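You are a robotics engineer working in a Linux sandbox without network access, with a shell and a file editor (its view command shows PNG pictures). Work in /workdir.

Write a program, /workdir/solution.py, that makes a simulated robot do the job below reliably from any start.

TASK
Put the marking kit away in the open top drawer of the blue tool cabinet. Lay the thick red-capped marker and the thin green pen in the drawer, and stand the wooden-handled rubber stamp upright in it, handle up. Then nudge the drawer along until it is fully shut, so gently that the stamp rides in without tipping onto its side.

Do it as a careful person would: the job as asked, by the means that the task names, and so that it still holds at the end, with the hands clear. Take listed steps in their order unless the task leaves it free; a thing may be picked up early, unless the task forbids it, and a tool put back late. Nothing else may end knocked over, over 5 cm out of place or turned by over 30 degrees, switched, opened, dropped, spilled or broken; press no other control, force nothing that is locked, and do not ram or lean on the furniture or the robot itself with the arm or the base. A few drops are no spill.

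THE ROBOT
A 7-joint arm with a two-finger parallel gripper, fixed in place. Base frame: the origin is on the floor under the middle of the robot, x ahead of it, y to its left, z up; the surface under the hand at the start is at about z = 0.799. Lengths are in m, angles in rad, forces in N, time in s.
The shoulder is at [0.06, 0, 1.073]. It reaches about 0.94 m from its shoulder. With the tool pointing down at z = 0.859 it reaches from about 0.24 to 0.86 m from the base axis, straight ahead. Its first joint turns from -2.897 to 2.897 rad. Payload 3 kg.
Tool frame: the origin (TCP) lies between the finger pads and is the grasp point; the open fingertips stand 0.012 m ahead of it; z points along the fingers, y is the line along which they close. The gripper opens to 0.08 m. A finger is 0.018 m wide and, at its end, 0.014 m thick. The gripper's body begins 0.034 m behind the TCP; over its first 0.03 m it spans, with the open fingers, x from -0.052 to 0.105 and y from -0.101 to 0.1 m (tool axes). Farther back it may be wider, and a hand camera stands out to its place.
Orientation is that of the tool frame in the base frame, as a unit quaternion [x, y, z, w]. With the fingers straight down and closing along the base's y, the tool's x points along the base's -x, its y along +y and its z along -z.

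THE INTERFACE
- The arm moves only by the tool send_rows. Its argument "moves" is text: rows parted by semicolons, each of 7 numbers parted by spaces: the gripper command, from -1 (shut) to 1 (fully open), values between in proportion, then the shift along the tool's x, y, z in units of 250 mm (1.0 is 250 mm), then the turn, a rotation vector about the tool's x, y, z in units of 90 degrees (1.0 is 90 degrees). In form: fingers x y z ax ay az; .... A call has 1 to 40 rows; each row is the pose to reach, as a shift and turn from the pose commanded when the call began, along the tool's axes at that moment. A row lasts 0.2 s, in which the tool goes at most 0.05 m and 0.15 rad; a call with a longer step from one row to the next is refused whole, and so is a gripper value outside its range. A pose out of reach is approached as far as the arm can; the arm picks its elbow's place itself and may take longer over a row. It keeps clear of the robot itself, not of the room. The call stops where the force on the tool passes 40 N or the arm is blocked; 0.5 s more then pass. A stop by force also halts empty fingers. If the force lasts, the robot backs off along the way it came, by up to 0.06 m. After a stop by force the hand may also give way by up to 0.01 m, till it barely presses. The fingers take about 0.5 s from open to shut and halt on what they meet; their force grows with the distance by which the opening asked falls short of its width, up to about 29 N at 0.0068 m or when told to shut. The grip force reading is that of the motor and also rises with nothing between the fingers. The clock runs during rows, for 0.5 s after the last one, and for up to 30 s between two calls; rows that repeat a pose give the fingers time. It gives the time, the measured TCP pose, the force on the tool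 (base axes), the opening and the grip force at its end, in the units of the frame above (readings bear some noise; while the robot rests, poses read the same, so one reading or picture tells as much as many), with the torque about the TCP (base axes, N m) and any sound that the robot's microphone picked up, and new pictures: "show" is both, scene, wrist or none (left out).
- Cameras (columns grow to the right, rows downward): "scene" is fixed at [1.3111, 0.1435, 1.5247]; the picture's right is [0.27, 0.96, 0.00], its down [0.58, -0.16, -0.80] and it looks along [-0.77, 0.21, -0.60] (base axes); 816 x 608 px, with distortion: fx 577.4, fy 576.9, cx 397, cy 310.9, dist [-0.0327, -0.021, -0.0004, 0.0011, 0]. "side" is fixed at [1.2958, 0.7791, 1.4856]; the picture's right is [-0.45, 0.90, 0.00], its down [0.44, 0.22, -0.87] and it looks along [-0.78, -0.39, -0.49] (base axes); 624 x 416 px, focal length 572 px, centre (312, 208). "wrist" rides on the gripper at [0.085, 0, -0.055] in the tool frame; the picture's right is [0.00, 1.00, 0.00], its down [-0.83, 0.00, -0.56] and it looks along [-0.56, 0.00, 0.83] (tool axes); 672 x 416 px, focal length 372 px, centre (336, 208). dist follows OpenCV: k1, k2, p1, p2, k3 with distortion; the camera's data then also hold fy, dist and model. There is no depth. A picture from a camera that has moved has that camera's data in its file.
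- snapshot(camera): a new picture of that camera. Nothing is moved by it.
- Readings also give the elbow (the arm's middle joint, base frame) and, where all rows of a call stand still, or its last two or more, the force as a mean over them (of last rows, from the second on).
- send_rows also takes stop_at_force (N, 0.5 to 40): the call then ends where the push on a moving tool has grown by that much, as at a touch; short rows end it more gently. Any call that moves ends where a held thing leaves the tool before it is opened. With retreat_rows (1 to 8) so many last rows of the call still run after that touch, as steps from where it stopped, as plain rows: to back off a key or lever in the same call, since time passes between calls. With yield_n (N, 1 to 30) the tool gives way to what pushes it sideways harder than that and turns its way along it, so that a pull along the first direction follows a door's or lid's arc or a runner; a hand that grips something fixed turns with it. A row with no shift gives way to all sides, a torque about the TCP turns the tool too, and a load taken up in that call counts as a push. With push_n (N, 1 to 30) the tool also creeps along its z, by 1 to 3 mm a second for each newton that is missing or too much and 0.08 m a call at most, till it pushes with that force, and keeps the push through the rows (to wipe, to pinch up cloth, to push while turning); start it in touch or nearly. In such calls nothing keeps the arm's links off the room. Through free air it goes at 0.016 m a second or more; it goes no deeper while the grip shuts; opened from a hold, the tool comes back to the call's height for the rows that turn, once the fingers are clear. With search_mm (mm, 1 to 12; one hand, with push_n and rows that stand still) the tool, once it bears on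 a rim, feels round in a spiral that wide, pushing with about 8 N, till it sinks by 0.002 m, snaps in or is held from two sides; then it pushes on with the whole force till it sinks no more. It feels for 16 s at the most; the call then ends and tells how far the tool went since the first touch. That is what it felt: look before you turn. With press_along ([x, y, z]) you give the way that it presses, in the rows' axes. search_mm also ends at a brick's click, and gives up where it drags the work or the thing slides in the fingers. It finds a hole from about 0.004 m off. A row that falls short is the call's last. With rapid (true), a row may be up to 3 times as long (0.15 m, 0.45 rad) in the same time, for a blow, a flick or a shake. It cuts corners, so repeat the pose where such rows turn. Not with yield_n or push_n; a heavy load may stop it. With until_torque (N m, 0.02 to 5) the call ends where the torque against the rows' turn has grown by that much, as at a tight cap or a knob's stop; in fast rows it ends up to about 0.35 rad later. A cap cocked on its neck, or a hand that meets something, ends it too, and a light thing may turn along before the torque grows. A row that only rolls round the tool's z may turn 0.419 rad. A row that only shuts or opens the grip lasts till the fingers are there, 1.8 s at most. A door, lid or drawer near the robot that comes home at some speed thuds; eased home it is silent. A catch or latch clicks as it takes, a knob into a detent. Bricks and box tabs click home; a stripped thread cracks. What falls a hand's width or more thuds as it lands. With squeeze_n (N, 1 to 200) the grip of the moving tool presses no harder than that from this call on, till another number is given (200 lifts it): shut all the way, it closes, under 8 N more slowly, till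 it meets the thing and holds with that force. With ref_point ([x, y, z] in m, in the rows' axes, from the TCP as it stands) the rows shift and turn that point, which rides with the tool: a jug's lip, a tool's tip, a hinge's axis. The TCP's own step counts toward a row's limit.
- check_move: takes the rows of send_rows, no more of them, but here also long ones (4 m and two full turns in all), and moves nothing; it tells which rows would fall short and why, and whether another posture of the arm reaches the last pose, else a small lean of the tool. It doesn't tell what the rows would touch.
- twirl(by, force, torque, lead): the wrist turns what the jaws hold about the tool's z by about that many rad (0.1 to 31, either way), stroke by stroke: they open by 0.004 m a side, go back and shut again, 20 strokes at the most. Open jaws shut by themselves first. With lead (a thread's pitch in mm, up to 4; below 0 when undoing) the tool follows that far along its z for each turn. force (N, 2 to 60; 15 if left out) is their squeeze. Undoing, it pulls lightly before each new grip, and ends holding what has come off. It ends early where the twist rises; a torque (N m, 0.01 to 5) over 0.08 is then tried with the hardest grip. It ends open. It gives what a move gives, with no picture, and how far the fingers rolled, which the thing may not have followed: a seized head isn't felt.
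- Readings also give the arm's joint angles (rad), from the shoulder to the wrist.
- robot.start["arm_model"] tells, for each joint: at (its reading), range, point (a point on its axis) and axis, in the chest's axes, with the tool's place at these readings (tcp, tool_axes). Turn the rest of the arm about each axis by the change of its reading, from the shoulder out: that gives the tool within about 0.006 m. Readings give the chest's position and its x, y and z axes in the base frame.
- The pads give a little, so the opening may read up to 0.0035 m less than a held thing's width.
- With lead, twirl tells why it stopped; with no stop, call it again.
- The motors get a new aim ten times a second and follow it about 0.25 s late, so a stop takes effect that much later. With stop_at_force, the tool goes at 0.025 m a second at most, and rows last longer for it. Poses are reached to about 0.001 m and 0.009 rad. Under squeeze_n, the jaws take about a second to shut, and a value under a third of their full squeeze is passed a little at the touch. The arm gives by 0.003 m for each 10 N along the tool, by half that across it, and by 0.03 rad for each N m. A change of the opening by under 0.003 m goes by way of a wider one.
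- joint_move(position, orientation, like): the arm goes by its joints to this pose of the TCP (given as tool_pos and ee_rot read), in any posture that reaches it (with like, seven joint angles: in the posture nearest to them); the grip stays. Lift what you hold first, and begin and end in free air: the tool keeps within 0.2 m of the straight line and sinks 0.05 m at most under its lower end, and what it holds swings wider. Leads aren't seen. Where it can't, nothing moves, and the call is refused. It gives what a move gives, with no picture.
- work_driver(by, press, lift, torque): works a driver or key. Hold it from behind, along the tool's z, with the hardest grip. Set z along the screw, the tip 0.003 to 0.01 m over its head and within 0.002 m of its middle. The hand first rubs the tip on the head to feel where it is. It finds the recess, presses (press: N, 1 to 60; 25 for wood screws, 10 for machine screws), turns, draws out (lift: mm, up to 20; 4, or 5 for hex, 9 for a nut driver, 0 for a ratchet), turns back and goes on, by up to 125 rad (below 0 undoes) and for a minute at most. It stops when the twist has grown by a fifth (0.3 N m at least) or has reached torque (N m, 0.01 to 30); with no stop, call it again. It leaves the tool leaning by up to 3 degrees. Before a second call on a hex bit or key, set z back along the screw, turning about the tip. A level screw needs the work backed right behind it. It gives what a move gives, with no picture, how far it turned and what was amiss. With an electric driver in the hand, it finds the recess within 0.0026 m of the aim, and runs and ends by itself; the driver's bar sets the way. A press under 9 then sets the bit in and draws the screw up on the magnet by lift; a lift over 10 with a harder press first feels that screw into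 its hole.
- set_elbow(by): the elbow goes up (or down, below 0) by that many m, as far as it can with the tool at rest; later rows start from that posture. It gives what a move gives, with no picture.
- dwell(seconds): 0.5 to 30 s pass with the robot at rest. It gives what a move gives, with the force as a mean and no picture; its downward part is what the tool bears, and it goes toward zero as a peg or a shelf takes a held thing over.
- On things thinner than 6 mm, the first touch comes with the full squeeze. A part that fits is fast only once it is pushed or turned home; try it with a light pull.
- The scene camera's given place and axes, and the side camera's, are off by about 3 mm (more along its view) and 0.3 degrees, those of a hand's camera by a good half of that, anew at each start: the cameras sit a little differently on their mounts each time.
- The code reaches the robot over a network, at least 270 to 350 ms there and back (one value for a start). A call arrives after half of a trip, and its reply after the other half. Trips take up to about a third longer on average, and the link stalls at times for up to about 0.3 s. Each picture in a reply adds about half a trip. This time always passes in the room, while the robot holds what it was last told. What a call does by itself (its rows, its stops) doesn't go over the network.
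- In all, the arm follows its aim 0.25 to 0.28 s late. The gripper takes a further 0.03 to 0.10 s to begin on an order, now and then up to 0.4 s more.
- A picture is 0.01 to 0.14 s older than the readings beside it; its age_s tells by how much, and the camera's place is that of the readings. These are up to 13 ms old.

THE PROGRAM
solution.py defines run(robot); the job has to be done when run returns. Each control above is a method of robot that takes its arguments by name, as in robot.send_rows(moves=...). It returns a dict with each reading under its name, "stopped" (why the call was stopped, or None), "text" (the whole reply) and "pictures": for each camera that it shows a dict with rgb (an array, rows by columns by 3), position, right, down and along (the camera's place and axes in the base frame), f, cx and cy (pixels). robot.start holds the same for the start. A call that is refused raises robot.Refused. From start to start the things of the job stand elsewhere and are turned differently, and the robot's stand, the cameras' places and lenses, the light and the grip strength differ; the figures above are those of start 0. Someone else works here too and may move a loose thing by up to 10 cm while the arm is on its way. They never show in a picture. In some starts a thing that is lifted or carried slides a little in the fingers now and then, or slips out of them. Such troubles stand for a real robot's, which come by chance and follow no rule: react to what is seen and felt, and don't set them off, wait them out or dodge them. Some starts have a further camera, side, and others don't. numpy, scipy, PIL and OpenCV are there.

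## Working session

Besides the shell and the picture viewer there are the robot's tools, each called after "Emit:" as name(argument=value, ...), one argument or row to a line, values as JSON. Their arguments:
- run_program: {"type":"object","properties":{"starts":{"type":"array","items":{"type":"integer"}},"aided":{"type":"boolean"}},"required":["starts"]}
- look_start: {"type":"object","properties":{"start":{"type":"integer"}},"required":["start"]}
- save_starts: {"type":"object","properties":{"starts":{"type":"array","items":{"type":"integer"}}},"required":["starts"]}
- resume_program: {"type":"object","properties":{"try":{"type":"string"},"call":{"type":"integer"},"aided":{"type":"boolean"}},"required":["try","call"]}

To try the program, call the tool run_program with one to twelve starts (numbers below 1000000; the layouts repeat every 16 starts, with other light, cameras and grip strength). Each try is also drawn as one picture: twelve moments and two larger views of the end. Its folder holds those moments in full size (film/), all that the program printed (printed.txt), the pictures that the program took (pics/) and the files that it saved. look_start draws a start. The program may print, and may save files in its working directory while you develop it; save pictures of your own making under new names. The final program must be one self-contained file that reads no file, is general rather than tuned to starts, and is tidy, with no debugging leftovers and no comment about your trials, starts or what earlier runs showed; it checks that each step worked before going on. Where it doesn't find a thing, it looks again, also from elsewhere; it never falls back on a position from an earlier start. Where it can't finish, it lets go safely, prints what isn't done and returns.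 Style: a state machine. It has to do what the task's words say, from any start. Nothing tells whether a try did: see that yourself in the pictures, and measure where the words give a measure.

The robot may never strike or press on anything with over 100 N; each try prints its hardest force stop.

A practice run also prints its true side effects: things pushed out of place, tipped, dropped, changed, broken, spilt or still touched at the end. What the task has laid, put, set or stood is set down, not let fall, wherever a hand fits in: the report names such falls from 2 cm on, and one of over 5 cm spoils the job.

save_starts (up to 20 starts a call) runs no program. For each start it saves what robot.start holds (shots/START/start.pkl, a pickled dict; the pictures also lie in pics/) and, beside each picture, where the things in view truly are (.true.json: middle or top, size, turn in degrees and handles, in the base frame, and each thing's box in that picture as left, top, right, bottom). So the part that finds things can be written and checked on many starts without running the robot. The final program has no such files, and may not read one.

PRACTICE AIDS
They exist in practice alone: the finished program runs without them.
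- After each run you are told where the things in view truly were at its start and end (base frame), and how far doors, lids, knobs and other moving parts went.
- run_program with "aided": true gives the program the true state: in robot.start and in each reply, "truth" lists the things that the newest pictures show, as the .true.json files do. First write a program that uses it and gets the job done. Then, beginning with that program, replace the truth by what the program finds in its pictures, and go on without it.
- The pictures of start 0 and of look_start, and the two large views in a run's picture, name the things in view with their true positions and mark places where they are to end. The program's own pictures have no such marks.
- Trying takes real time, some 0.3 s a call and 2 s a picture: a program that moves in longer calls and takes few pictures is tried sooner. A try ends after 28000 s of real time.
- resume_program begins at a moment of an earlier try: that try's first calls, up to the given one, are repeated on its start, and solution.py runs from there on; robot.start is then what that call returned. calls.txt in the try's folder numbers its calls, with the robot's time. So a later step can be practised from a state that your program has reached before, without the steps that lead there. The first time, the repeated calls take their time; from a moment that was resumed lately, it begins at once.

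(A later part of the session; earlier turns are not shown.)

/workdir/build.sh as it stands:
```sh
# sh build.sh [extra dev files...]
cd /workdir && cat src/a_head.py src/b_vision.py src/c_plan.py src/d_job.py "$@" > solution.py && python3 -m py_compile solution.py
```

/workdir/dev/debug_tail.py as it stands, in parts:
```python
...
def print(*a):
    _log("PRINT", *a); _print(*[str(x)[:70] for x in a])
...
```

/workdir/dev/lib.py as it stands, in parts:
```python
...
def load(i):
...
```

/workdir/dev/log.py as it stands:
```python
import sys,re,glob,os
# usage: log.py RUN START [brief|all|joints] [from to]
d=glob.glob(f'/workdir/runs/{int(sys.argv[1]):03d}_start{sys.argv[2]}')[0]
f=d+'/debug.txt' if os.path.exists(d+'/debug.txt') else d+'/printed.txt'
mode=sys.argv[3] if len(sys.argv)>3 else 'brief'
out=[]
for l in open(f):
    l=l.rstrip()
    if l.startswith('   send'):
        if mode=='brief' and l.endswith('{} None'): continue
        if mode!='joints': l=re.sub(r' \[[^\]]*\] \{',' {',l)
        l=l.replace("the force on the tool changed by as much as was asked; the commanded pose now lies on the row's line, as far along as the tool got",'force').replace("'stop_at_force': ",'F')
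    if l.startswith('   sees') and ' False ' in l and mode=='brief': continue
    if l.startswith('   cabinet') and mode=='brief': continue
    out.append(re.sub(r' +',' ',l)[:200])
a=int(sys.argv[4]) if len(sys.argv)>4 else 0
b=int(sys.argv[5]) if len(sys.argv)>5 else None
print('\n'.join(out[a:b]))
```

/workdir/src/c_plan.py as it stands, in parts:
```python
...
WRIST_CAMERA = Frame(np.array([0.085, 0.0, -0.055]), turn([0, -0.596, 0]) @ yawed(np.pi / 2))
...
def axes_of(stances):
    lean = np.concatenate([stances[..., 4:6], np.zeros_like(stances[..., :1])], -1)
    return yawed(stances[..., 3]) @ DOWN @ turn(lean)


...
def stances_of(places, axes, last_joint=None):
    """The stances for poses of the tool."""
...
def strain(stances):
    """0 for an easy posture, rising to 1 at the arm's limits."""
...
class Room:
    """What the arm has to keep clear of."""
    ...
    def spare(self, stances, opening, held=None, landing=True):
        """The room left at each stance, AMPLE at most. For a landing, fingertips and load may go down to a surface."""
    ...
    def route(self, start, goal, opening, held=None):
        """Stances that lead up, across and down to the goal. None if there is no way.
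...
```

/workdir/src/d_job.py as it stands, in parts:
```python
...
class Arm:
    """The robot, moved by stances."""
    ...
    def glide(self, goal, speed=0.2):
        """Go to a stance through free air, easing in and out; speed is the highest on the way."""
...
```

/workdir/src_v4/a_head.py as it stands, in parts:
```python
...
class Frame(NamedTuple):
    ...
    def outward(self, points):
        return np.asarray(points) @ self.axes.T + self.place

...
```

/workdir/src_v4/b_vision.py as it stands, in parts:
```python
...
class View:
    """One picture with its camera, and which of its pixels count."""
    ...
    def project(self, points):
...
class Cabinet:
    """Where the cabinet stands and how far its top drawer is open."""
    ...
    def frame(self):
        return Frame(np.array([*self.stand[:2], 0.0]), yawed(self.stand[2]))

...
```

Emit:
run_program(
  starts=[212,213,214,215,216,217,218,219,220,221,222,223],
)

```text
start 212: the program ran to its end; ended at 268 s after 109 calls; force stops 0; side effects: none; picture: runs/013_start212/film.png
truly, at the start (base frame, m): marker pen middle [0.745, 0.213, 0.969], turned -119.0 degrees; top tool cabinet drawer inside top [0.53, -0.178, 0.799], turned -45.0 degrees; pen middle [0.624, 0.152, 0.965], turned -67.0 degrees; rubber stamp middle [0.537, 0.239, 0.999], turned 56.0 degrees; top tool cabinet drawer middle [0.459, -0.248, 0.841], slid to 0.36 (shut 0.0, open 0.375)
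truly, at the end (base frame, m): marker pen middle [0.864, -0.056, 0.808], turned -135.0 degrees; pen middle [0.676, 0.178, 0.804], turned -135.0 degrees; rubber stamp middle [0.762, 0.051, 0.838], turned 45.0 degrees; top tool cabinet drawer middle [0.713, 0.006, 0.841], slid to -0.0 (shut 0.0, open 0.375); polishing cloth middle [0.813, 0.063, 0.961]; lab beaker middle [0.903, -0.129, 1.007], turned 45.0 degrees; measuring jug middle [0.997, -0.007, 1.032], turned 45.0 degrees; second tool cabinet drawer middle [0.713, 0.006, 0.694], slid to 0.0 (shut 0.0, open 0.375)
truly, parts that move: top tool cabinet drawer slides from 0 (shut) to 375 (open) mm: 360 at the start, -0 to 360 on the way, -0 at the end; second tool cabinet drawer slides from 0 (shut) to 375 (open) mm: 0 at the start, 0 to 0 on the way, 0 at the end; third tool cabinet drawer slides from 0 (shut) to 375 (open) mm: 0 at the start, 0 to 0 on the way, 0 at the end
carry: the move was stopped in row 22: the held thing left the tool; t
The kit is put away and the drawer is shut.

start 213: the program ran to its end; ended at 376 s after 156 calls; force stops 0; side effects: none; picture: runs/013_start213/film.png
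truly, at the start (base frame, m): marker pen middle [0.783, 0.445, 0.969], turned 36.0 degrees; top tool cabinet drawer inside top [0.636, 0.141, 0.799], turned -45.0 degrees; pen middle [0.689, 0.564, 0.965], turned -117.0 degrees; rubber stamp middle [0.692, 0.386, 0.999], turned -35.0 degrees; top tool cabinet drawer middle [0.565, 0.07, 0.841], slid to 0.36 (shut 0.0, open 0.375)
truly, at the end (base frame, m): marker pen middle [0.762, 0.479, 0.808], turned -135.0 degrees; pen middle [0.97, 0.261, 0.804], turned -135.0 degrees; rubber stamp middle [0.869, 0.372, 0.838], turned 46.0 degrees; top tool cabinet drawer middle [0.819, 0.324, 0.841], slid to -0.0 (shut 0.0, open 0.375); polishing cloth middle [0.919, 0.381, 0.961]; lab beaker middle [1.025, 0.121, 1.007], turned 45.0 degrees; measuring jug middle [1.103, 0.311, 1.032], turned 45.0 degrees; second tool cabinet drawer middle [0.819, 0.324, 0.694], slid to 0.0 (shut 0.0, open 0.375)
truly, parts that move: top tool cabinet drawer slides from 0 (shut) to 375 (open) mm: 360 at the start, -0 to 360 on the way, -0 at the end; second tool cabinet drawer slides from 0 (shut) to 375 (open) mm: 0 at the start, 0 to 0 on the way, 0 at the end; third tool cabinet drawer slides from 0 (shut) to 375 (open) mm: 0 at the start, 0 to 0 on the way, 0 at the end
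grip: the pen is not where it was
carry: the move was stopped in row 2: the held thing left the tool; th
The kit is put away and the drawer is shut.

start 214: the program ran to its end; ended at 251 s after 108 calls; force stops 0; side effects: none; picture: runs/013_start214/film.png
truly, at the start (base frame, m): marker pen middle [0.197, 0.64, 0.969], turned -72.0 degrees; top tool cabinet drawer inside top [0.45, 0.399, 0.799], turned 0.0 degrees; pen middle [0.177, 0.814, 0.965], turned -92.0 degrees; rubber stamp middle [0.238, 0.871, 0.999], turned -177.0 degrees; top tool cabinet drawer middle [0.45, 0.299, 0.841], slid to 0.36 (shut 0.0, open 0.375)
truly, at the end (base frame, m): marker pen middle [0.599, 0.728, 0.808], turned -90.0 degrees; pen middle [0.274, 0.735, 0.804], turned 60.0 degrees; rubber stamp middle [0.454, 0.729, 0.838], turned 90.0 degrees; top tool cabinet drawer middle [0.45, 0.659, 0.841], slid to -0.0 (shut 0.0, open 0.375); lab beaker middle [0.618, 0.66, 1.007], turned 90.0 degrees; polishing cloth middle [0.481, 0.77, 0.961]; measuring jug middle [0.66, 0.85, 1.032], turned 90.0 degrees; second tool cabinet drawer middle [0.45, 0.659, 0.694], slid to 0.0 (shut 0.0, open 0.375)
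truly, parts that move: top tool cabinet drawer slides from 0 (shut) to 375 (open) mm: 360 at the start, -0 to 360 on the way, -0 at the end; second tool cabinet drawer slides from 0 (shut) to 375 (open) mm: 0 at the start, 0 to 0 on the way, 0 at the end
grip: the marker is not where it was
The kit is put away and the drawer is shut.

start 215: the program ran to its end; ended at 234 s after 91 calls; force stops 0; side effects: none; picture: runs/013_start215/film.png
truly, at the start (base frame, m): marker pen middle [0.778, -0.269, 0.969], turned -76.0 degrees; top tool cabinet drawer inside top [0.349, -0.5, 0.799], turned -90.0 degrees; pen middle [0.584, -0.237, 0.965], turned -2.0 degrees; rubber stamp middle [0.898, -0.222, 0.999], turned -109.0 degrees; top tool cabinet drawer middle [0.249, -0.5, 0.841], slid to 0.36 (shut 0.0, open 0.375); parts bin middle [0.69, 0.33, 1.293], turned -90.0 degrees
truly, at the end (base frame, m): marker pen middle [0.648, -0.652, 0.808], turned -120.0 degrees; pen middle [0.707, -0.353, 0.804], turned 0.0 degrees; rubber stamp middle [0.678, -0.502, 0.838], turned 0.0 degrees; top tool cabinet drawer middle [0.609, -0.5, 0.841], slid to -0.0 (shut 0.0, open 0.375); polishing cloth middle [0.72, -0.531, 0.961]; lab beaker middle [0.64, -0.73, 1.007], turned 0.0 degrees; measuring jug middle [0.8, -0.71, 1.032], turned 0.0 degrees; second tool cabinet drawer middle [0.609, -0.5, 0.694], slid to 0.0 (shut 0.0, open 0.375)
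truly, parts that move: top tool cabinet drawer slides from 0 (shut) to 375 (open) mm: 360 at the start, -0 to 360 on the way, -0 at the end; second tool cabinet drawer slides from 0 (shut) to 375 (open) mm: 0 at the start, 0 to 0 on the way, 0 at the end
The kit is put away and the drawer is shut.

start 216: the program ran to its end; ended at 351 s after 159 calls; force stops 0; side effects: stamp tipped; picture: runs/013_start216/film.png
truly, at the start (base frame, m): marker pen middle [0.346, 0.604, 0.969], turned -163.0 degrees; top tool cabinet drawer inside top [0.5, 0.249, 0.799], turned 0.0 degrees; pen middle [0.252, 0.551, 0.965], turned 94.0 degrees; rubber stamp middle [0.323, 0.785, 0.999], turned -2.0 degrees; top tool cabinet drawer middle [0.5, 0.149, 0.841], slid to 0.36 (shut 0.0, open 0.375)
truly, at the end (base frame, m): marker pen middle [0.65, 0.216, 0.808], turned -90.0 degrees; top tool cabinet drawer inside top [0.5, 0.249, 0.799], turned 0.0 degrees; pen middle [0.56, 0.214, 0.804], turned 90.0 degrees; rubber stamp middle [0.478, 0.398, 0.813], turned -161.0 degrees; top tool cabinet drawer middle [0.5, 0.149, 0.841], slid to 0.36 (shut 0.0, open 0.375); polishing cloth middle [0.53, 0.62, 0.961]; lab beaker middle [0.73, 0.536, 1.007], turned 90.0 degrees; measuring jug middle [0.71, 0.7, 1.032], turned 90.0 degrees
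truly, parts that move: top tool cabinet drawer slides from 0 (shut) to 375 (open) mm: 360 at the start, 360 to 360 on the way, 360 at the end
carry: the stamp is no longer in the fingers
carry: the move was stopped in row 24: the held thing left the tool; t
carry: the move was stopped in row 23: the held thing left the tool; t
there is no way to grip the stamp
Not done: the stamp is not put away; the drawer is not shut.

start 217: the program ran to its end; ended at 275 s after 95 calls; force stops 0; side effects: none; picture: runs/013_start217/film.png
truly, at the start (base frame, m): marker pen middle [0.284, 0.753, 0.969], turned -84.0 degrees; top tool cabinet drawer inside top [0.4, 0.349, 0.799], turned 0.0 degrees; pen middle [0.334, 0.518, 0.965], turned -165.0 degrees; rubber stamp middle [0.247, 0.894, 0.999], turned -36.0 degrees; top tool cabinet drawer middle [0.4, 0.249, 0.841], slid to 0.36 (shut 0.0, open 0.375)
truly, at the end (base frame, m): marker pen middle [0.549, 0.701, 0.808], turned -90.0 degrees; pen middle [0.252, 0.645, 0.804], turned 89.0 degrees; rubber stamp middle [0.401, 0.67, 0.838], turned 90.0 degrees; top tool cabinet drawer middle [0.4, 0.609, 0.841], slid to -0.0 (shut 0.0, open 0.375); polishing cloth middle [0.43, 0.72, 0.961]; lab beaker middle [0.691, 0.61, 1.007], turned 90.0 degrees; measuring jug middle [0.61, 0.8, 1.032], turned 90.0 degrees; second tool cabinet drawer middle [0.4, 0.609, 0.694], slid to 0.0 (shut 0.0, open 0.375)
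truly, parts that move: top tool cabinet drawer slides from 0 (shut) to 375 (open) mm: 360 at the start, -0 to 360 on the way, -0 at the end; second tool cabinet drawer slides from 0 (shut) to 375 (open) mm: 0 at the start, 0 to 0 on the way, 0 at the end; third tool cabinet drawer slides from 0 (shut) to 375 (open) mm: 0 at the start, 0 to 0 on the way, 0 at the end
The kit is put away and the drawer is shut.

start 218: the program ran to its end; ended at 284 s after 119 calls; force stops 0; side effects: none; picture: runs/013_start218/film.png
truly, at the start (base frame, m): marker pen middle [0.52, 0.566, 0.969], turned 2.0 degrees; top tool cabinet drawer inside top [0.65, 0.199, 0.799], turned 0.0 degrees; pen middle [0.38, 0.434, 0.965], turned -125.0 degrees; rubber stamp middle [0.494, 0.711, 0.999], turned -149.0 degrees; top tool cabinet drawer middle [0.65, 0.099, 0.841], slid to 0.36 (shut 0.0, open 0.375); parts bin middle [-0.18, 0.54, 1.293], turned 0.0 degrees
truly, at the end (base frame, m): marker pen middle [0.801, 0.527, 0.808], turned 90.0 degrees; pen middle [0.5, 0.555, 0.804], turned -90.0 degrees; rubber stamp middle [0.648, 0.528, 0.838], turned -90.0 degrees; top tool cabinet drawer middle [0.65, 0.459, 0.841], slid to -0.0 (shut 0.0, open 0.375); polishing cloth middle [0.68, 0.57, 0.961]; lab beaker middle [0.926, 0.461, 1.007], turned 90.0 degrees; measuring jug middle [0.86, 0.65, 1.032], turned 90.0 degrees; second tool cabinet drawer middle [0.65, 0.459, 0.694], slid to 0.0 (shut 0.0, open 0.375)
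truly, parts that move: top tool cabinet drawer slides from 0 (shut) to 375 (open) mm: 360 at the start, -0 to 360 on the way, -0 at the end; second tool cabinet drawer slides from 0 (shut) to 375 (open) mm: 0 at the start, 0 to 0 on the way, 0 at the end; third tool cabinet drawer slides from 0 (shut) to 375 (open) mm: 0 at the start, 0 to 0 on the way, 0 at the end
grip: the pen is not where it was
The kit is put away and the drawer is shut.

start 219: the program ran to its end; ended at 290 s after 120 calls; force stops 0; side effects: none; picture: runs/013_start219/film.png
truly, at the start (base frame, m): marker pen middle [0.629, 0.385, 0.969], turned 57.0 degrees; top tool cabinet drawer inside top [0.636, 0.07, 0.799], turned -45.0 degrees; pen middle [0.624, 0.467, 0.965], turned 59.0 degrees; rubber stamp middle [0.816, 0.402, 0.999], turned 143.0 degrees; top tool cabinet drawer middle [0.565, -0.001, 0.841], slid to 0.36 (shut 0.0, open 0.375)
truly, at the end (base frame, m): marker pen middle [0.973, 0.193, 0.808], turned 45.0 degrees; pen middle [0.78, 0.425, 0.804], turned 45.0 degrees; rubber stamp middle [0.868, 0.204, 0.838], turned -171.0 degrees; top tool cabinet drawer middle [0.819, 0.254, 0.841], slid to -0.0 (shut 0.0, open 0.375); lab beaker middle [0.953, 0.122, 1.007], turned 45.0 degrees; polishing cloth middle [0.919, 0.311, 0.961]; measuring jug middle [1.103, 0.24, 1.032], turned 45.0 degrees; second tool cabinet drawer middle [0.819, 0.254, 0.694], slid to 0.0 (shut 0.0, open 0.375)
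truly, parts that move: top tool cabinet drawer slides from 0 (shut) to 375 (open) mm: 360 at the start, -0 to 360 on the way, -0 at the end; second tool cabinet drawer slides from 0 (shut) to 375 (open) mm: 0 at the start, 0 to 0 on the way, 0 at the end; third tool cabinet drawer slides from 0 (shut) to 375 (open) mm: 0 at the start, 0 to 0 on the way, 0 at the end
carry: the move was stopped in row 11: the held thing left the tool; t
The kit is put away and the drawer is shut.

start 220: the program ran to its end; ended at 435 s after 189 calls; force stops 0; side effects: none; picture: runs/013_start220/film.png
truly, at the start (base frame, m): marker pen middle [0.771, 0.073, 0.969], turned -121.0 degrees; top tool cabinet drawer inside top [0.6, -0.248, 0.799], turned -45.0 degrees; pen middle [0.596, 0.081, 0.965], turned 159.0 degrees; rubber stamp middle [0.786, 0.34, 0.999], turned 103.0 degrees; top tool cabinet drawer middle [0.529, -0.319, 0.841], slid to 0.36 (shut 0.0, open 0.375)
truly, at the end (base frame, m): marker pen middle [0.923, -0.138, 0.808], turned -137.0 degrees; pen middle [0.747, 0.11, 0.804], turned -135.0 degrees; rubber stamp middle [0.827, -0.018, 0.838], turned 53.0 degrees; top tool cabinet drawer middle [0.784, -0.065, 0.841], slid to -0.0 (shut 0.0, open 0.375); polishing cloth middle [0.884, -0.008, 0.961]; lab beaker middle [0.982, -0.261, 1.007], turned 45.0 degrees; measuring jug middle [1.068, -0.078, 1.032], turned 45.0 degrees; second tool cabinet drawer middle [0.784, -0.065, 0.694], slid to 0.0 (shut 0.0, open 0.375)
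truly, parts that move: top tool cabinet drawer slides from 0 (shut) to 375 (open) mm: 360 at the start, -0 to 360 on the way, -0 at the end; second tool cabinet drawer slides from 0 (shut) to 375 (open) mm: 0 at the start, 0 to 0 on the way, 0 at the end
carry: the move was stopped in row 20: the held thing left the tool; t
carry: the move was stopped in row 32: the held thing left the tool; t
carry: the move was stopped in row 13: the held thing left the tool; t
The kit is put away and the drawer is shut.

start 221: the program ran to its end; ended at 236 s after 90 calls; force stops 0; side effects: none; picture: runs/013_start221/film.png
truly, at the start (base frame, m): marker pen middle [0.527, -0.429, 0.969], turned -158.0 degrees; top tool cabinet drawer inside top [0.299, -0.55, 0.799], turned -90.0 degrees; pen middle [0.549, -0.315, 0.965], turned 158.0 degrees; rubber stamp middle [0.852, -0.258, 0.999], turned -38.0 degrees; top tool cabinet drawer middle [0.199, -0.55, 0.841], slid to 0.36 (shut 0.0, open 0.375)
truly, at the end (base frame, m): marker pen middle [0.623, -0.698, 0.808], turned 180.0 degrees; pen middle [0.654, -0.4, 0.804], turned -180.0 degrees; rubber stamp middle [0.623, -0.55, 0.838], turned 1.0 degrees; top tool cabinet drawer middle [0.559, -0.55, 0.841], slid to -0.0 (shut 0.0, open 0.375); polishing cloth middle [0.67, -0.581, 0.961]; lab beaker middle [0.56, -0.844, 1.007], turned 0.0 degrees; measuring jug middle [0.75, -0.76, 1.032], turned 0.0 degrees; second tool cabinet drawer middle [0.559, -0.55, 0.694], slid to 0.0 (shut 0.0, open 0.375)
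truly, parts that move: top tool cabinet drawer slides from 0 (shut) to 375 (open) mm: 360 at the start, -0 to 360 on the way, -0 at the end; second tool cabinet drawer slides from 0 (shut) to 375 (open) mm: 0 at the start, 0 to 0 on the way, 0 at the end; third tool cabinet drawer slides from 0 (shut) to 375 (open) mm: 0 at the start, 0 to 0 on the way, 0 at the end
The kit is put away and the drawer is shut.

start 222: the program ran to its end; ended at 421 s after 170 calls; force stops 0; side effects: none; picture: runs/013_start222/film.png
truly, at the start (base frame, m): marker pen middle [0.49, 0.796, 0.969], turned 76.0 degrees; top tool cabinet drawer inside top [0.6, 0.349, 0.799], turned 0.0 degrees; pen middle [0.465, 0.538, 0.965], turned -176.0 degrees; rubber stamp middle [0.412, 0.718, 0.999], turned 13.0 degrees; top tool cabinet drawer middle [0.6, 0.249, 0.841], slid to 0.36 (shut 0.0, open 0.375)
truly, at the end (base frame, m): marker pen middle [0.755, 0.645, 0.808], turned -29.0 degrees; pen middle [0.451, 0.706, 0.804], turned 90.0 degrees; rubber stamp middle [0.6, 0.678, 0.838], turned 89.0 degrees; top tool cabinet drawer middle [0.6, 0.609, 0.841], slid to -0.0 (shut 0.0, open 0.375); polishing cloth middle [0.63, 0.72, 0.961]; lab beaker middle [0.803, 0.611, 1.007], turned 90.0 degrees; measuring jug middle [0.81, 0.8, 1.032], turned 90.0 degrees; second tool cabinet drawer middle [0.6, 0.609, 0.694], slid to 0.0 (shut 0.0, open 0.375)
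truly, parts that move: top tool cabinet drawer slides from 0 (shut) to 375 (open) mm: 360 at the start, -0 to 360.1 on the way, -0 at the end; second tool cabinet drawer slides from 0 (shut) to 375 (open) mm: 0 at the start, 0 to 0 on the way, 0 at the end
grip: the marker is not where it was
The kit is put away and the drawer is shut.

start 223: the program ran to its end; ended at 259 s after 107 calls; force stops 0; side effects: none; picture: runs/013_start223/film.png
truly, at the start (base frame, m): marker pen middle [0.234, 0.749, 0.969], turned 148.0 degrees; top tool cabinet drawer inside top [0.35, 0.549, 0.799], turned 0.0 degrees; pen middle [0.129, 0.78, 0.965], turned 90.0 degrees; rubber stamp middle [0.12, 0.898, 0.999], turned -126.0 degrees; top tool cabinet drawer middle [0.35, 0.449, 0.841], slid to 0.36 (shut 0.0, open 0.375)
truly, at the end (base frame, m): pen middle [0.198, 0.877, 0.803], turned -105.0 degrees; rubber stamp middle [0.351, 0.82, 0.838], turned 92.0 degrees; top tool cabinet drawer middle [0.35, 0.809, 0.841], slid to -0.0 (shut 0.0, open 0.375); polishing cloth middle [0.381, 0.92, 0.961]; lab beaker middle [0.619, 0.81, 1.007], turned 90.0 degrees; measuring jug middle [0.56, 1.0, 1.032], turned 90.0 degrees; second tool cabinet drawer middle [0.35, 0.809, 0.694], slid to 0.0 (shut 0.0, open 0.375)
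truly, parts that move: top tool cabinet drawer slides from 0 (shut) to 375 (open) mm: 360 at the start, -0 to 360 on the way, -0 at the end; second tool cabinet drawer slides from 0 (shut) to 375 (open) mm: 0 at the start, 0 to 0 on the way, 0 at the end; third tool cabinet drawer slides from 0 (shut) to 375 (open) mm: 0 at the start, 0 to 0 on the way, 0 at the end
grip: the pen is not where it was
The kit is put away and the drawer is shut.
```

```bash
cd /workdir && python3 dev/log.py 13 216 brief | cut -c1-190 | sed -n '30,140p'; python3 dev/log.py 13 223 brief | tail -12 | cut -c1-150; cat dev/mc_fallen2.txt dev/mc_fallentop.txt
```

```text
CARRY #41 pen>drawer0
SET_DOWN #44 pen>drawer0
 send #45 100.4 38 [0.5588, 0.2164, 0.8111] [0.1, 0.5, 1.4] 0.0086 28.1 {F3} stopped in row 28: force
 sees marker True drawer 0 [0.6534 0.2154 0.808 ] -90 0.19 [0.96 1. ]
 sees pen True drawer 0 [0.5596 0.2161 0.804 ] 89 0.18 [0.93 0.99]
CHOOSE #50
APPROACH #50 stamp>drawer0
 sees stamp True top 0 [0.3234 0.7842 1.024 ] -3 0.19 [0.95 1. ]
CHOOSE #55
GRIP #55 stamp>drawer0
 grip [ 0.323 0.785 1.021 1.511 -0. -0.349] 0.066 [ 0. 0. -0.003]
 sees stamp True top 0 [0.3235 0.7852 1.024 ] -3 0.15 [0.95 1. ]
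 send #60 128.1 10 [0.3236, 0.7825, 1.0284] [-0.2, 0.1, -0.3] 0.0657 0.0 {F5} None
 sees stamp True top 0 [0.3235 0.7852 1.024 ] -3 0.12 [0.93 0.99]
 send #62 131.9 10 [0.3236, 0.7858, 1.0216] [-0.5, -0.9, 0.4] 0.0657 0.1 {F3} None
CARRY #64 stamp>drawer0
PRINT carry: the stamp is no longer in the fingers
RECOVER #64
 sees stamp True top 0 [0.328 0.783 1.024] 175 0.21 [0.97 1. ]
CHOOSE #71
APPROACH #71 stamp>drawer0
 sees stamp True top 0 [0.328 0.7835 1.024 ] 176 0.19 [0.95 1. ]
CHOOSE #75
GRIP #75 stamp>drawer0
 grip [ 0.328 0.784 1.021 1.501 -0. -0.349] 0.066 [ 0. 0. -0.003]
 sees stamp True top 0 [0.3281 0.784 1.024 ] 175 0.15 [0.94 1. ]
 send #81 162.7 10 [0.3287, 0.7817, 1.0277] [-0.2, -0.1, 0.2] 0.0661 0.0 {F5} None
 sees stamp True top 0 [0.3271 0.7845 1.024 ] 175 0.12 [0.94 0.98]
 send #83 166.3 9 [0.3274, 0.785, 1.0218] [0.1, 0.5, 0.5] 0.0661 0.0 {F3} None
CARRY #85 stamp>drawer0
 send #87 178.6 31 [0.4395, 0.335, 1.0645] [0.2, -2.0, 0.8] 0.0003 20.3 {} stopped in row 24: the held thing left the tool; the commanded pose is now the measured one
PRINT carry: the move was stopped in row 24: the held thing left the tool; the commanded pose is now the measured one
RECOVER #87
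CHOOSE #94
SEARCH #94 stamp
 sees pen True drawer 0 [0.5601 0.2141 0.804 ] 89 0.48 [0.88 1. ]
 sees stamp True top 1 [0.4949 0.4206 0.9735] 85 0.24 [0.98 1. ]
CHOOSE #99
 cpu do_choose 8.7
APPROACH #99 stamp>drawer1
 sees stamp True top 1 [0.4948 0.4201 0.9735] 86 0.17 [0.97 1. ]
CHOOSE #103
 cpu do_approach 4.5
GRIP #103 stamp>drawer1
 grip [ 0.442 0.447 0.976 1.501 -0. 0.436] 0.04 [ 0.02 -0.055 0.012]
 sees stamp True top 1 [0.4949 0.4211 0.9735] 86 0.13 [0.97 1. ]
 send #109 228.1 10 [0.4415, 0.4497, 0.9835] [-0.3, 0.4, -0.6] 0.04 0.0 {F5} None
 sees stamp True top 1 [0.4949 0.4216 0.9735] 87 0.1 [0.97 1. ]
 send #111 231.9 11 [0.4417, 0.4462, 0.9751] [-0.7, 0.1, 1.1] 0.0398 0.0 {F3} None
CARRY #113 stamp>drawer1
SET_DOWN #116 stamp>drawer1
 send #117 250.7 37 [0.4478, 0.1939, 0.8139] [-0.7, -0.5, 0.2] 0.0167 25.0 {F3} stopped in row 27: force
 sees pen True drawer 0 [0.5602 0.2161 0.804 ] 90 0.22 [0.91 0.95]
 sees stamp True drawer 1 [0.5016 0.2143 0.8125] 133 0.19 [0.96 1. ]
CHOOSE #122
APPROACH #122 stamp>drawer0
 sees pen True drawer 0 [0.5602 0.2161 0.804 ] 90 0.22 [0.86 0.8 ]
 sees stamp True drawer 1 [0.5011 0.2133 0.8125] 132 0.2 [0.96 1. ]
CHOOSE #127
GRIP #127 stamp>drawer0
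 grip [ 0.502 0.214 0.814 3.87 -0. -0.349] 0.054 [-0. -0. 0.002]
 sees pen True drawer 0 [0.5602 0.2161 0.804 ] 90 0.22 [0.82 0.73]
 send #133 283.4 10 [0.504, 0.2159, 0.8212] [0.3, -0.6, 0.4] 0.0536 0.1 {F5} None
 send #135 286.8 10 [0.502, 0.2138, 0.8148] [0.7, 0.0, 0.3] 0.0536 0.1 {F3} None
CARRY #137 stamp>drawer0
 send #140 307.1 23 [0.4737, 0.2148, 1.0297] [0.2, -0.3, 0.5] 0.0 20.5 {} stopped in row 23: the held thing left the tool; the commanded pose is now the measured one heard: thud
PRINT carry: the move was stopped in row 23: the held thing left the tool; the commanded pose is now the measured one
RECOVER #140
 sees marker True drawer 0 [0.6539 0.2154 0.808 ] -90 0.44 [0.98 1. ]
 sees pen True drawer 0 [0.5602 0.2151 0.804 ] 90 0.42 [0.96 1. ]
 sees stamp True drawer 1 [0.4883 0.3763 0.8125] 20 0.46 [0.96 1. ]
CHOOSE #147
 cpu do_choose 5.9
CHOOSE #147
SEARCH #147 stamp
 sees stamp True drawer 1 [0.4868 0.3743 0.8125] 18 0.3 [0.96 1. ]
CHOOSE #152
 cpu do_choose 6.0
CHOOSE #152
SEARCH #152 stamp
 sees stamp True drawer 1 [0.487 0.3745 0.8125] 19 0.3 [0.96 1. ]
CHOOSE #157
PRINT there is no way to grip the stamp
 cpu do_choose 6.0
CHOOSE #157
GIVE_UP #157
PRINT Not done: the stamp is not put away; the drawer is not shut.
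CHOOSE #90
INSPECT #90
 sees marker True drawer 0 [0.507 0.5147 0.808 ] 90 0.53 [0.94 1. ]
 sees pen True drawer 0 [0.2001 0.5145 0.804 ] -104 0.5 [0.97 1. ]
 sees stamp True drawer 0 [0.3528 0.4579 0.863 ] -87 0.47 [0.99 1. ]
NUDGE #94
 send #98 223.7 29 [0.405, 0.2944, 0.9243] [1.3, -3.1, 1.7] 0.0001 22.5 {F10} None
 send #99 237.3 40 [0.4033, 0.617, 0.9233] [0.3, -4.0, 0.4] 0.0001 22.6 {F10} None
 send #100 243.2 33 [0.4037, 0.642, 0.9225] [-0.2, -0.7, -0.1] 0.0001 22.8 {F10} stopped in row 25: force heard: click
CONFIRM #102
 confirm felt 0.0 seen -3.885780586188048e-16
PRINT The kit is put away and the drawer is shut.
2 stamp [-0.14 -0.23] dir -67 r0.32 p>t0(8,8 @[-0.13  0.17] h1.01) s>d2(8,8 @[ 0.08 -0.17] h0.85) s>d0(-30,83 @[-0.09 -0.23] h0.93) FAIL pen 115s
3 stamp [-0.25 -0.25] dir -72 r0.37 FAIL stamp 3s
4 stamp [ 0.27 -0.15] dir 36 r0.75 FAIL stamp 2s
5 stamp [-0.13 -0.32] dir -177 r0.37 FAIL stamp 4s
7 stamp [-0.16 -0.23] dir 44 r0.39 FAIL stamp 126s
```

View /workdir/runs/013_start216/film.png

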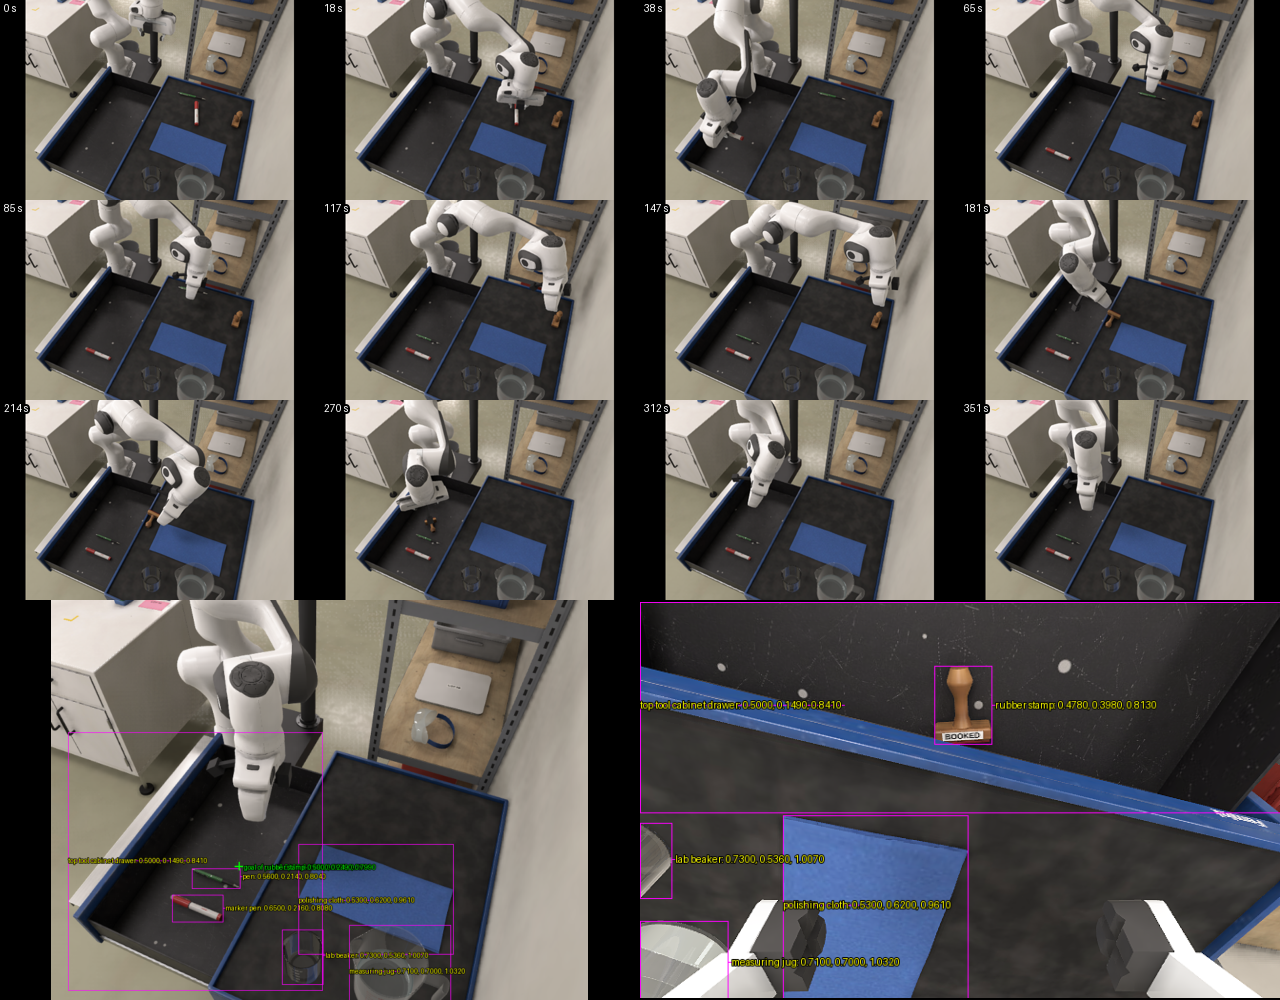

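```bash
cd /workdir && cat > dev/tail_peek.py <<'E'


def run(robot):
    arm = Arm(robot)
    cab = Cabinet(0.5, 0.388, 0.0); cab.opening = 0.36
    room = Room(cab, {})
    n = 0
    for target, back, pitch in ((0.80, 0.33, 0.0), (0.86, 0.28, 0.35), (0.88, 0.25, 0.6)):
        best = None
        for h in np.radians(np.arange(0, 360, 10)):
            axes = axes_of(np.array([0, 0, 0, h, 0, -pitch]))
            look = axes @ WRIST_CAMERA.axes[:, 2]
            if look[1] < 0.9 * np.linalg.norm(look[:2]): continue
            place = cab.frame.outward([0.0, 0.0, target]) - back * look - axes @ WRIST_CAMERA.place
            st = stances_of(place, axes)
            if strain(st[None])[0] < 1 and room.spare(st[None], 0.08, None, False)[0] > 0.008:
                r = room.route(arm.stance, st, 0.08)
                if r and (best is None or look[1] > best[0]): best = (look[1], r)
        print(target, best and np.round(best[1][-1], 2))
        if best:
            for s in best[1]: arm.glide(s)
            robot.snapshot(camera="wrist")
E
sh build.sh dev/tail_peek.py; tail -3 runs/013_start216/calls.txt
```

```text
157 340.2 s snapshot
158 348.8 s send_rows
159 350.8 s send_rows
```

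Emit:
resume_program(
  try="013_start216",
  call=159,
)

```text
start 216: the program ran to its end; ended at 357 s after 8 calls; force stops 0; side effects: stamp tipped; picture: runs/014_start216/film.png
truly, at the start (base frame, m): marker pen middle [0.346, 0.604, 0.969], turned -163.0 degrees; top tool cabinet drawer inside top [0.5, 0.249, 0.799], turned 0.0 degrees; pen middle [0.252, 0.551, 0.965], turned 94.0 degrees; rubber stamp middle [0.323, 0.785, 0.999], turned -2.0 degrees; top tool cabinet drawer middle [0.5, 0.149, 0.841], slid to 0.36 (shut 0.0, open 0.375)
truly, at the end (base frame, m): marker pen middle [0.65, 0.215, 0.808], turned -90.0 degrees; top tool cabinet drawer inside top [0.5, 0.249, 0.799], turned 0.0 degrees; pen middle [0.56, 0.215, 0.804], turned 90.0 degrees; rubber stamp middle [0.509, 0.419, 0.977], turned 105.0 degrees; top tool cabinet drawer middle [0.5, 0.149, 0.841], slid to 0.36 (shut 0.0, open 0.375); lab beaker middle [0.73, 0.536, 1.007], turned 90.0 degrees; polishing cloth middle [0.53, 0.62, 0.961]
truly, parts that move: top tool cabinet drawer slides from 0 (shut) to 375 (open) mm: 360 at the start, 360 to 360 on the way, 360 at the end; second tool cabinet drawer slides from 0 (shut) to 375 (open) mm: 0 at the start, 0 to 0 on the way, 0 at the end; third tool cabinet drawer slides from 0 (shut) to 375 (open) mm: 0 at the start, 0 to 0 on the way, 0 at the end
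0.8 [ 0.5   0.29  1.02  1.57 -0.    0.  ]
0.86 [ 0.5   0.26  1.    1.57 -0.   -0.35]
0.88 [ 0.5   0.26  0.97  1.57 -0.   -0.6 ]
```

```bash
cd /workdir && ls runs/014_start216/pics | tail; python3 - <<'E'
import glob,json,cv2,numpy as np
exec(''.join(open(f'/workdir/src/{n}.py').read() for n in ['a_head','b_vision']))
fs=sorted(glob.glob('runs/014_start216/pics/*wrist*.png')+glob.glob('runs/014_start216/pics/*wrist*.jpg'))[-3:]
out=[]
for f in fs:
    d=json.load(open(f.rsplit('.',1)[0]+'.json')); im=cv2.imread(f); d['rgb']=im[...,::-1]
    v=View(d); im=np.clip(255*(im/255.)**0.6,0,255).astype(np.uint8)
    for (y,z,c) in ((0,.97,(0,0,255)),(0,.95,(0,255,255)),(0,.935,(0,255,0)),(0,.92,(255,255,0)),(0.06,.799,(255,0,255)),(0.06,.9,(255,0,255))):
        p,_=v.project(np.array([[.40,.388+y,z],[.44,.388+y,z]]))
        cv2.line(im,tuple(p[0].astype(int)),tuple(p[1].astype(int)),c,1)
    out.append(im)
cv2.imwrite('dev/o.jpg',np.vstack(out))
E
```

```text
196_wrist.json
196_wrist.png
199_wrist.json
199_wrist.png
201_wrist.json
201_wrist.png
```

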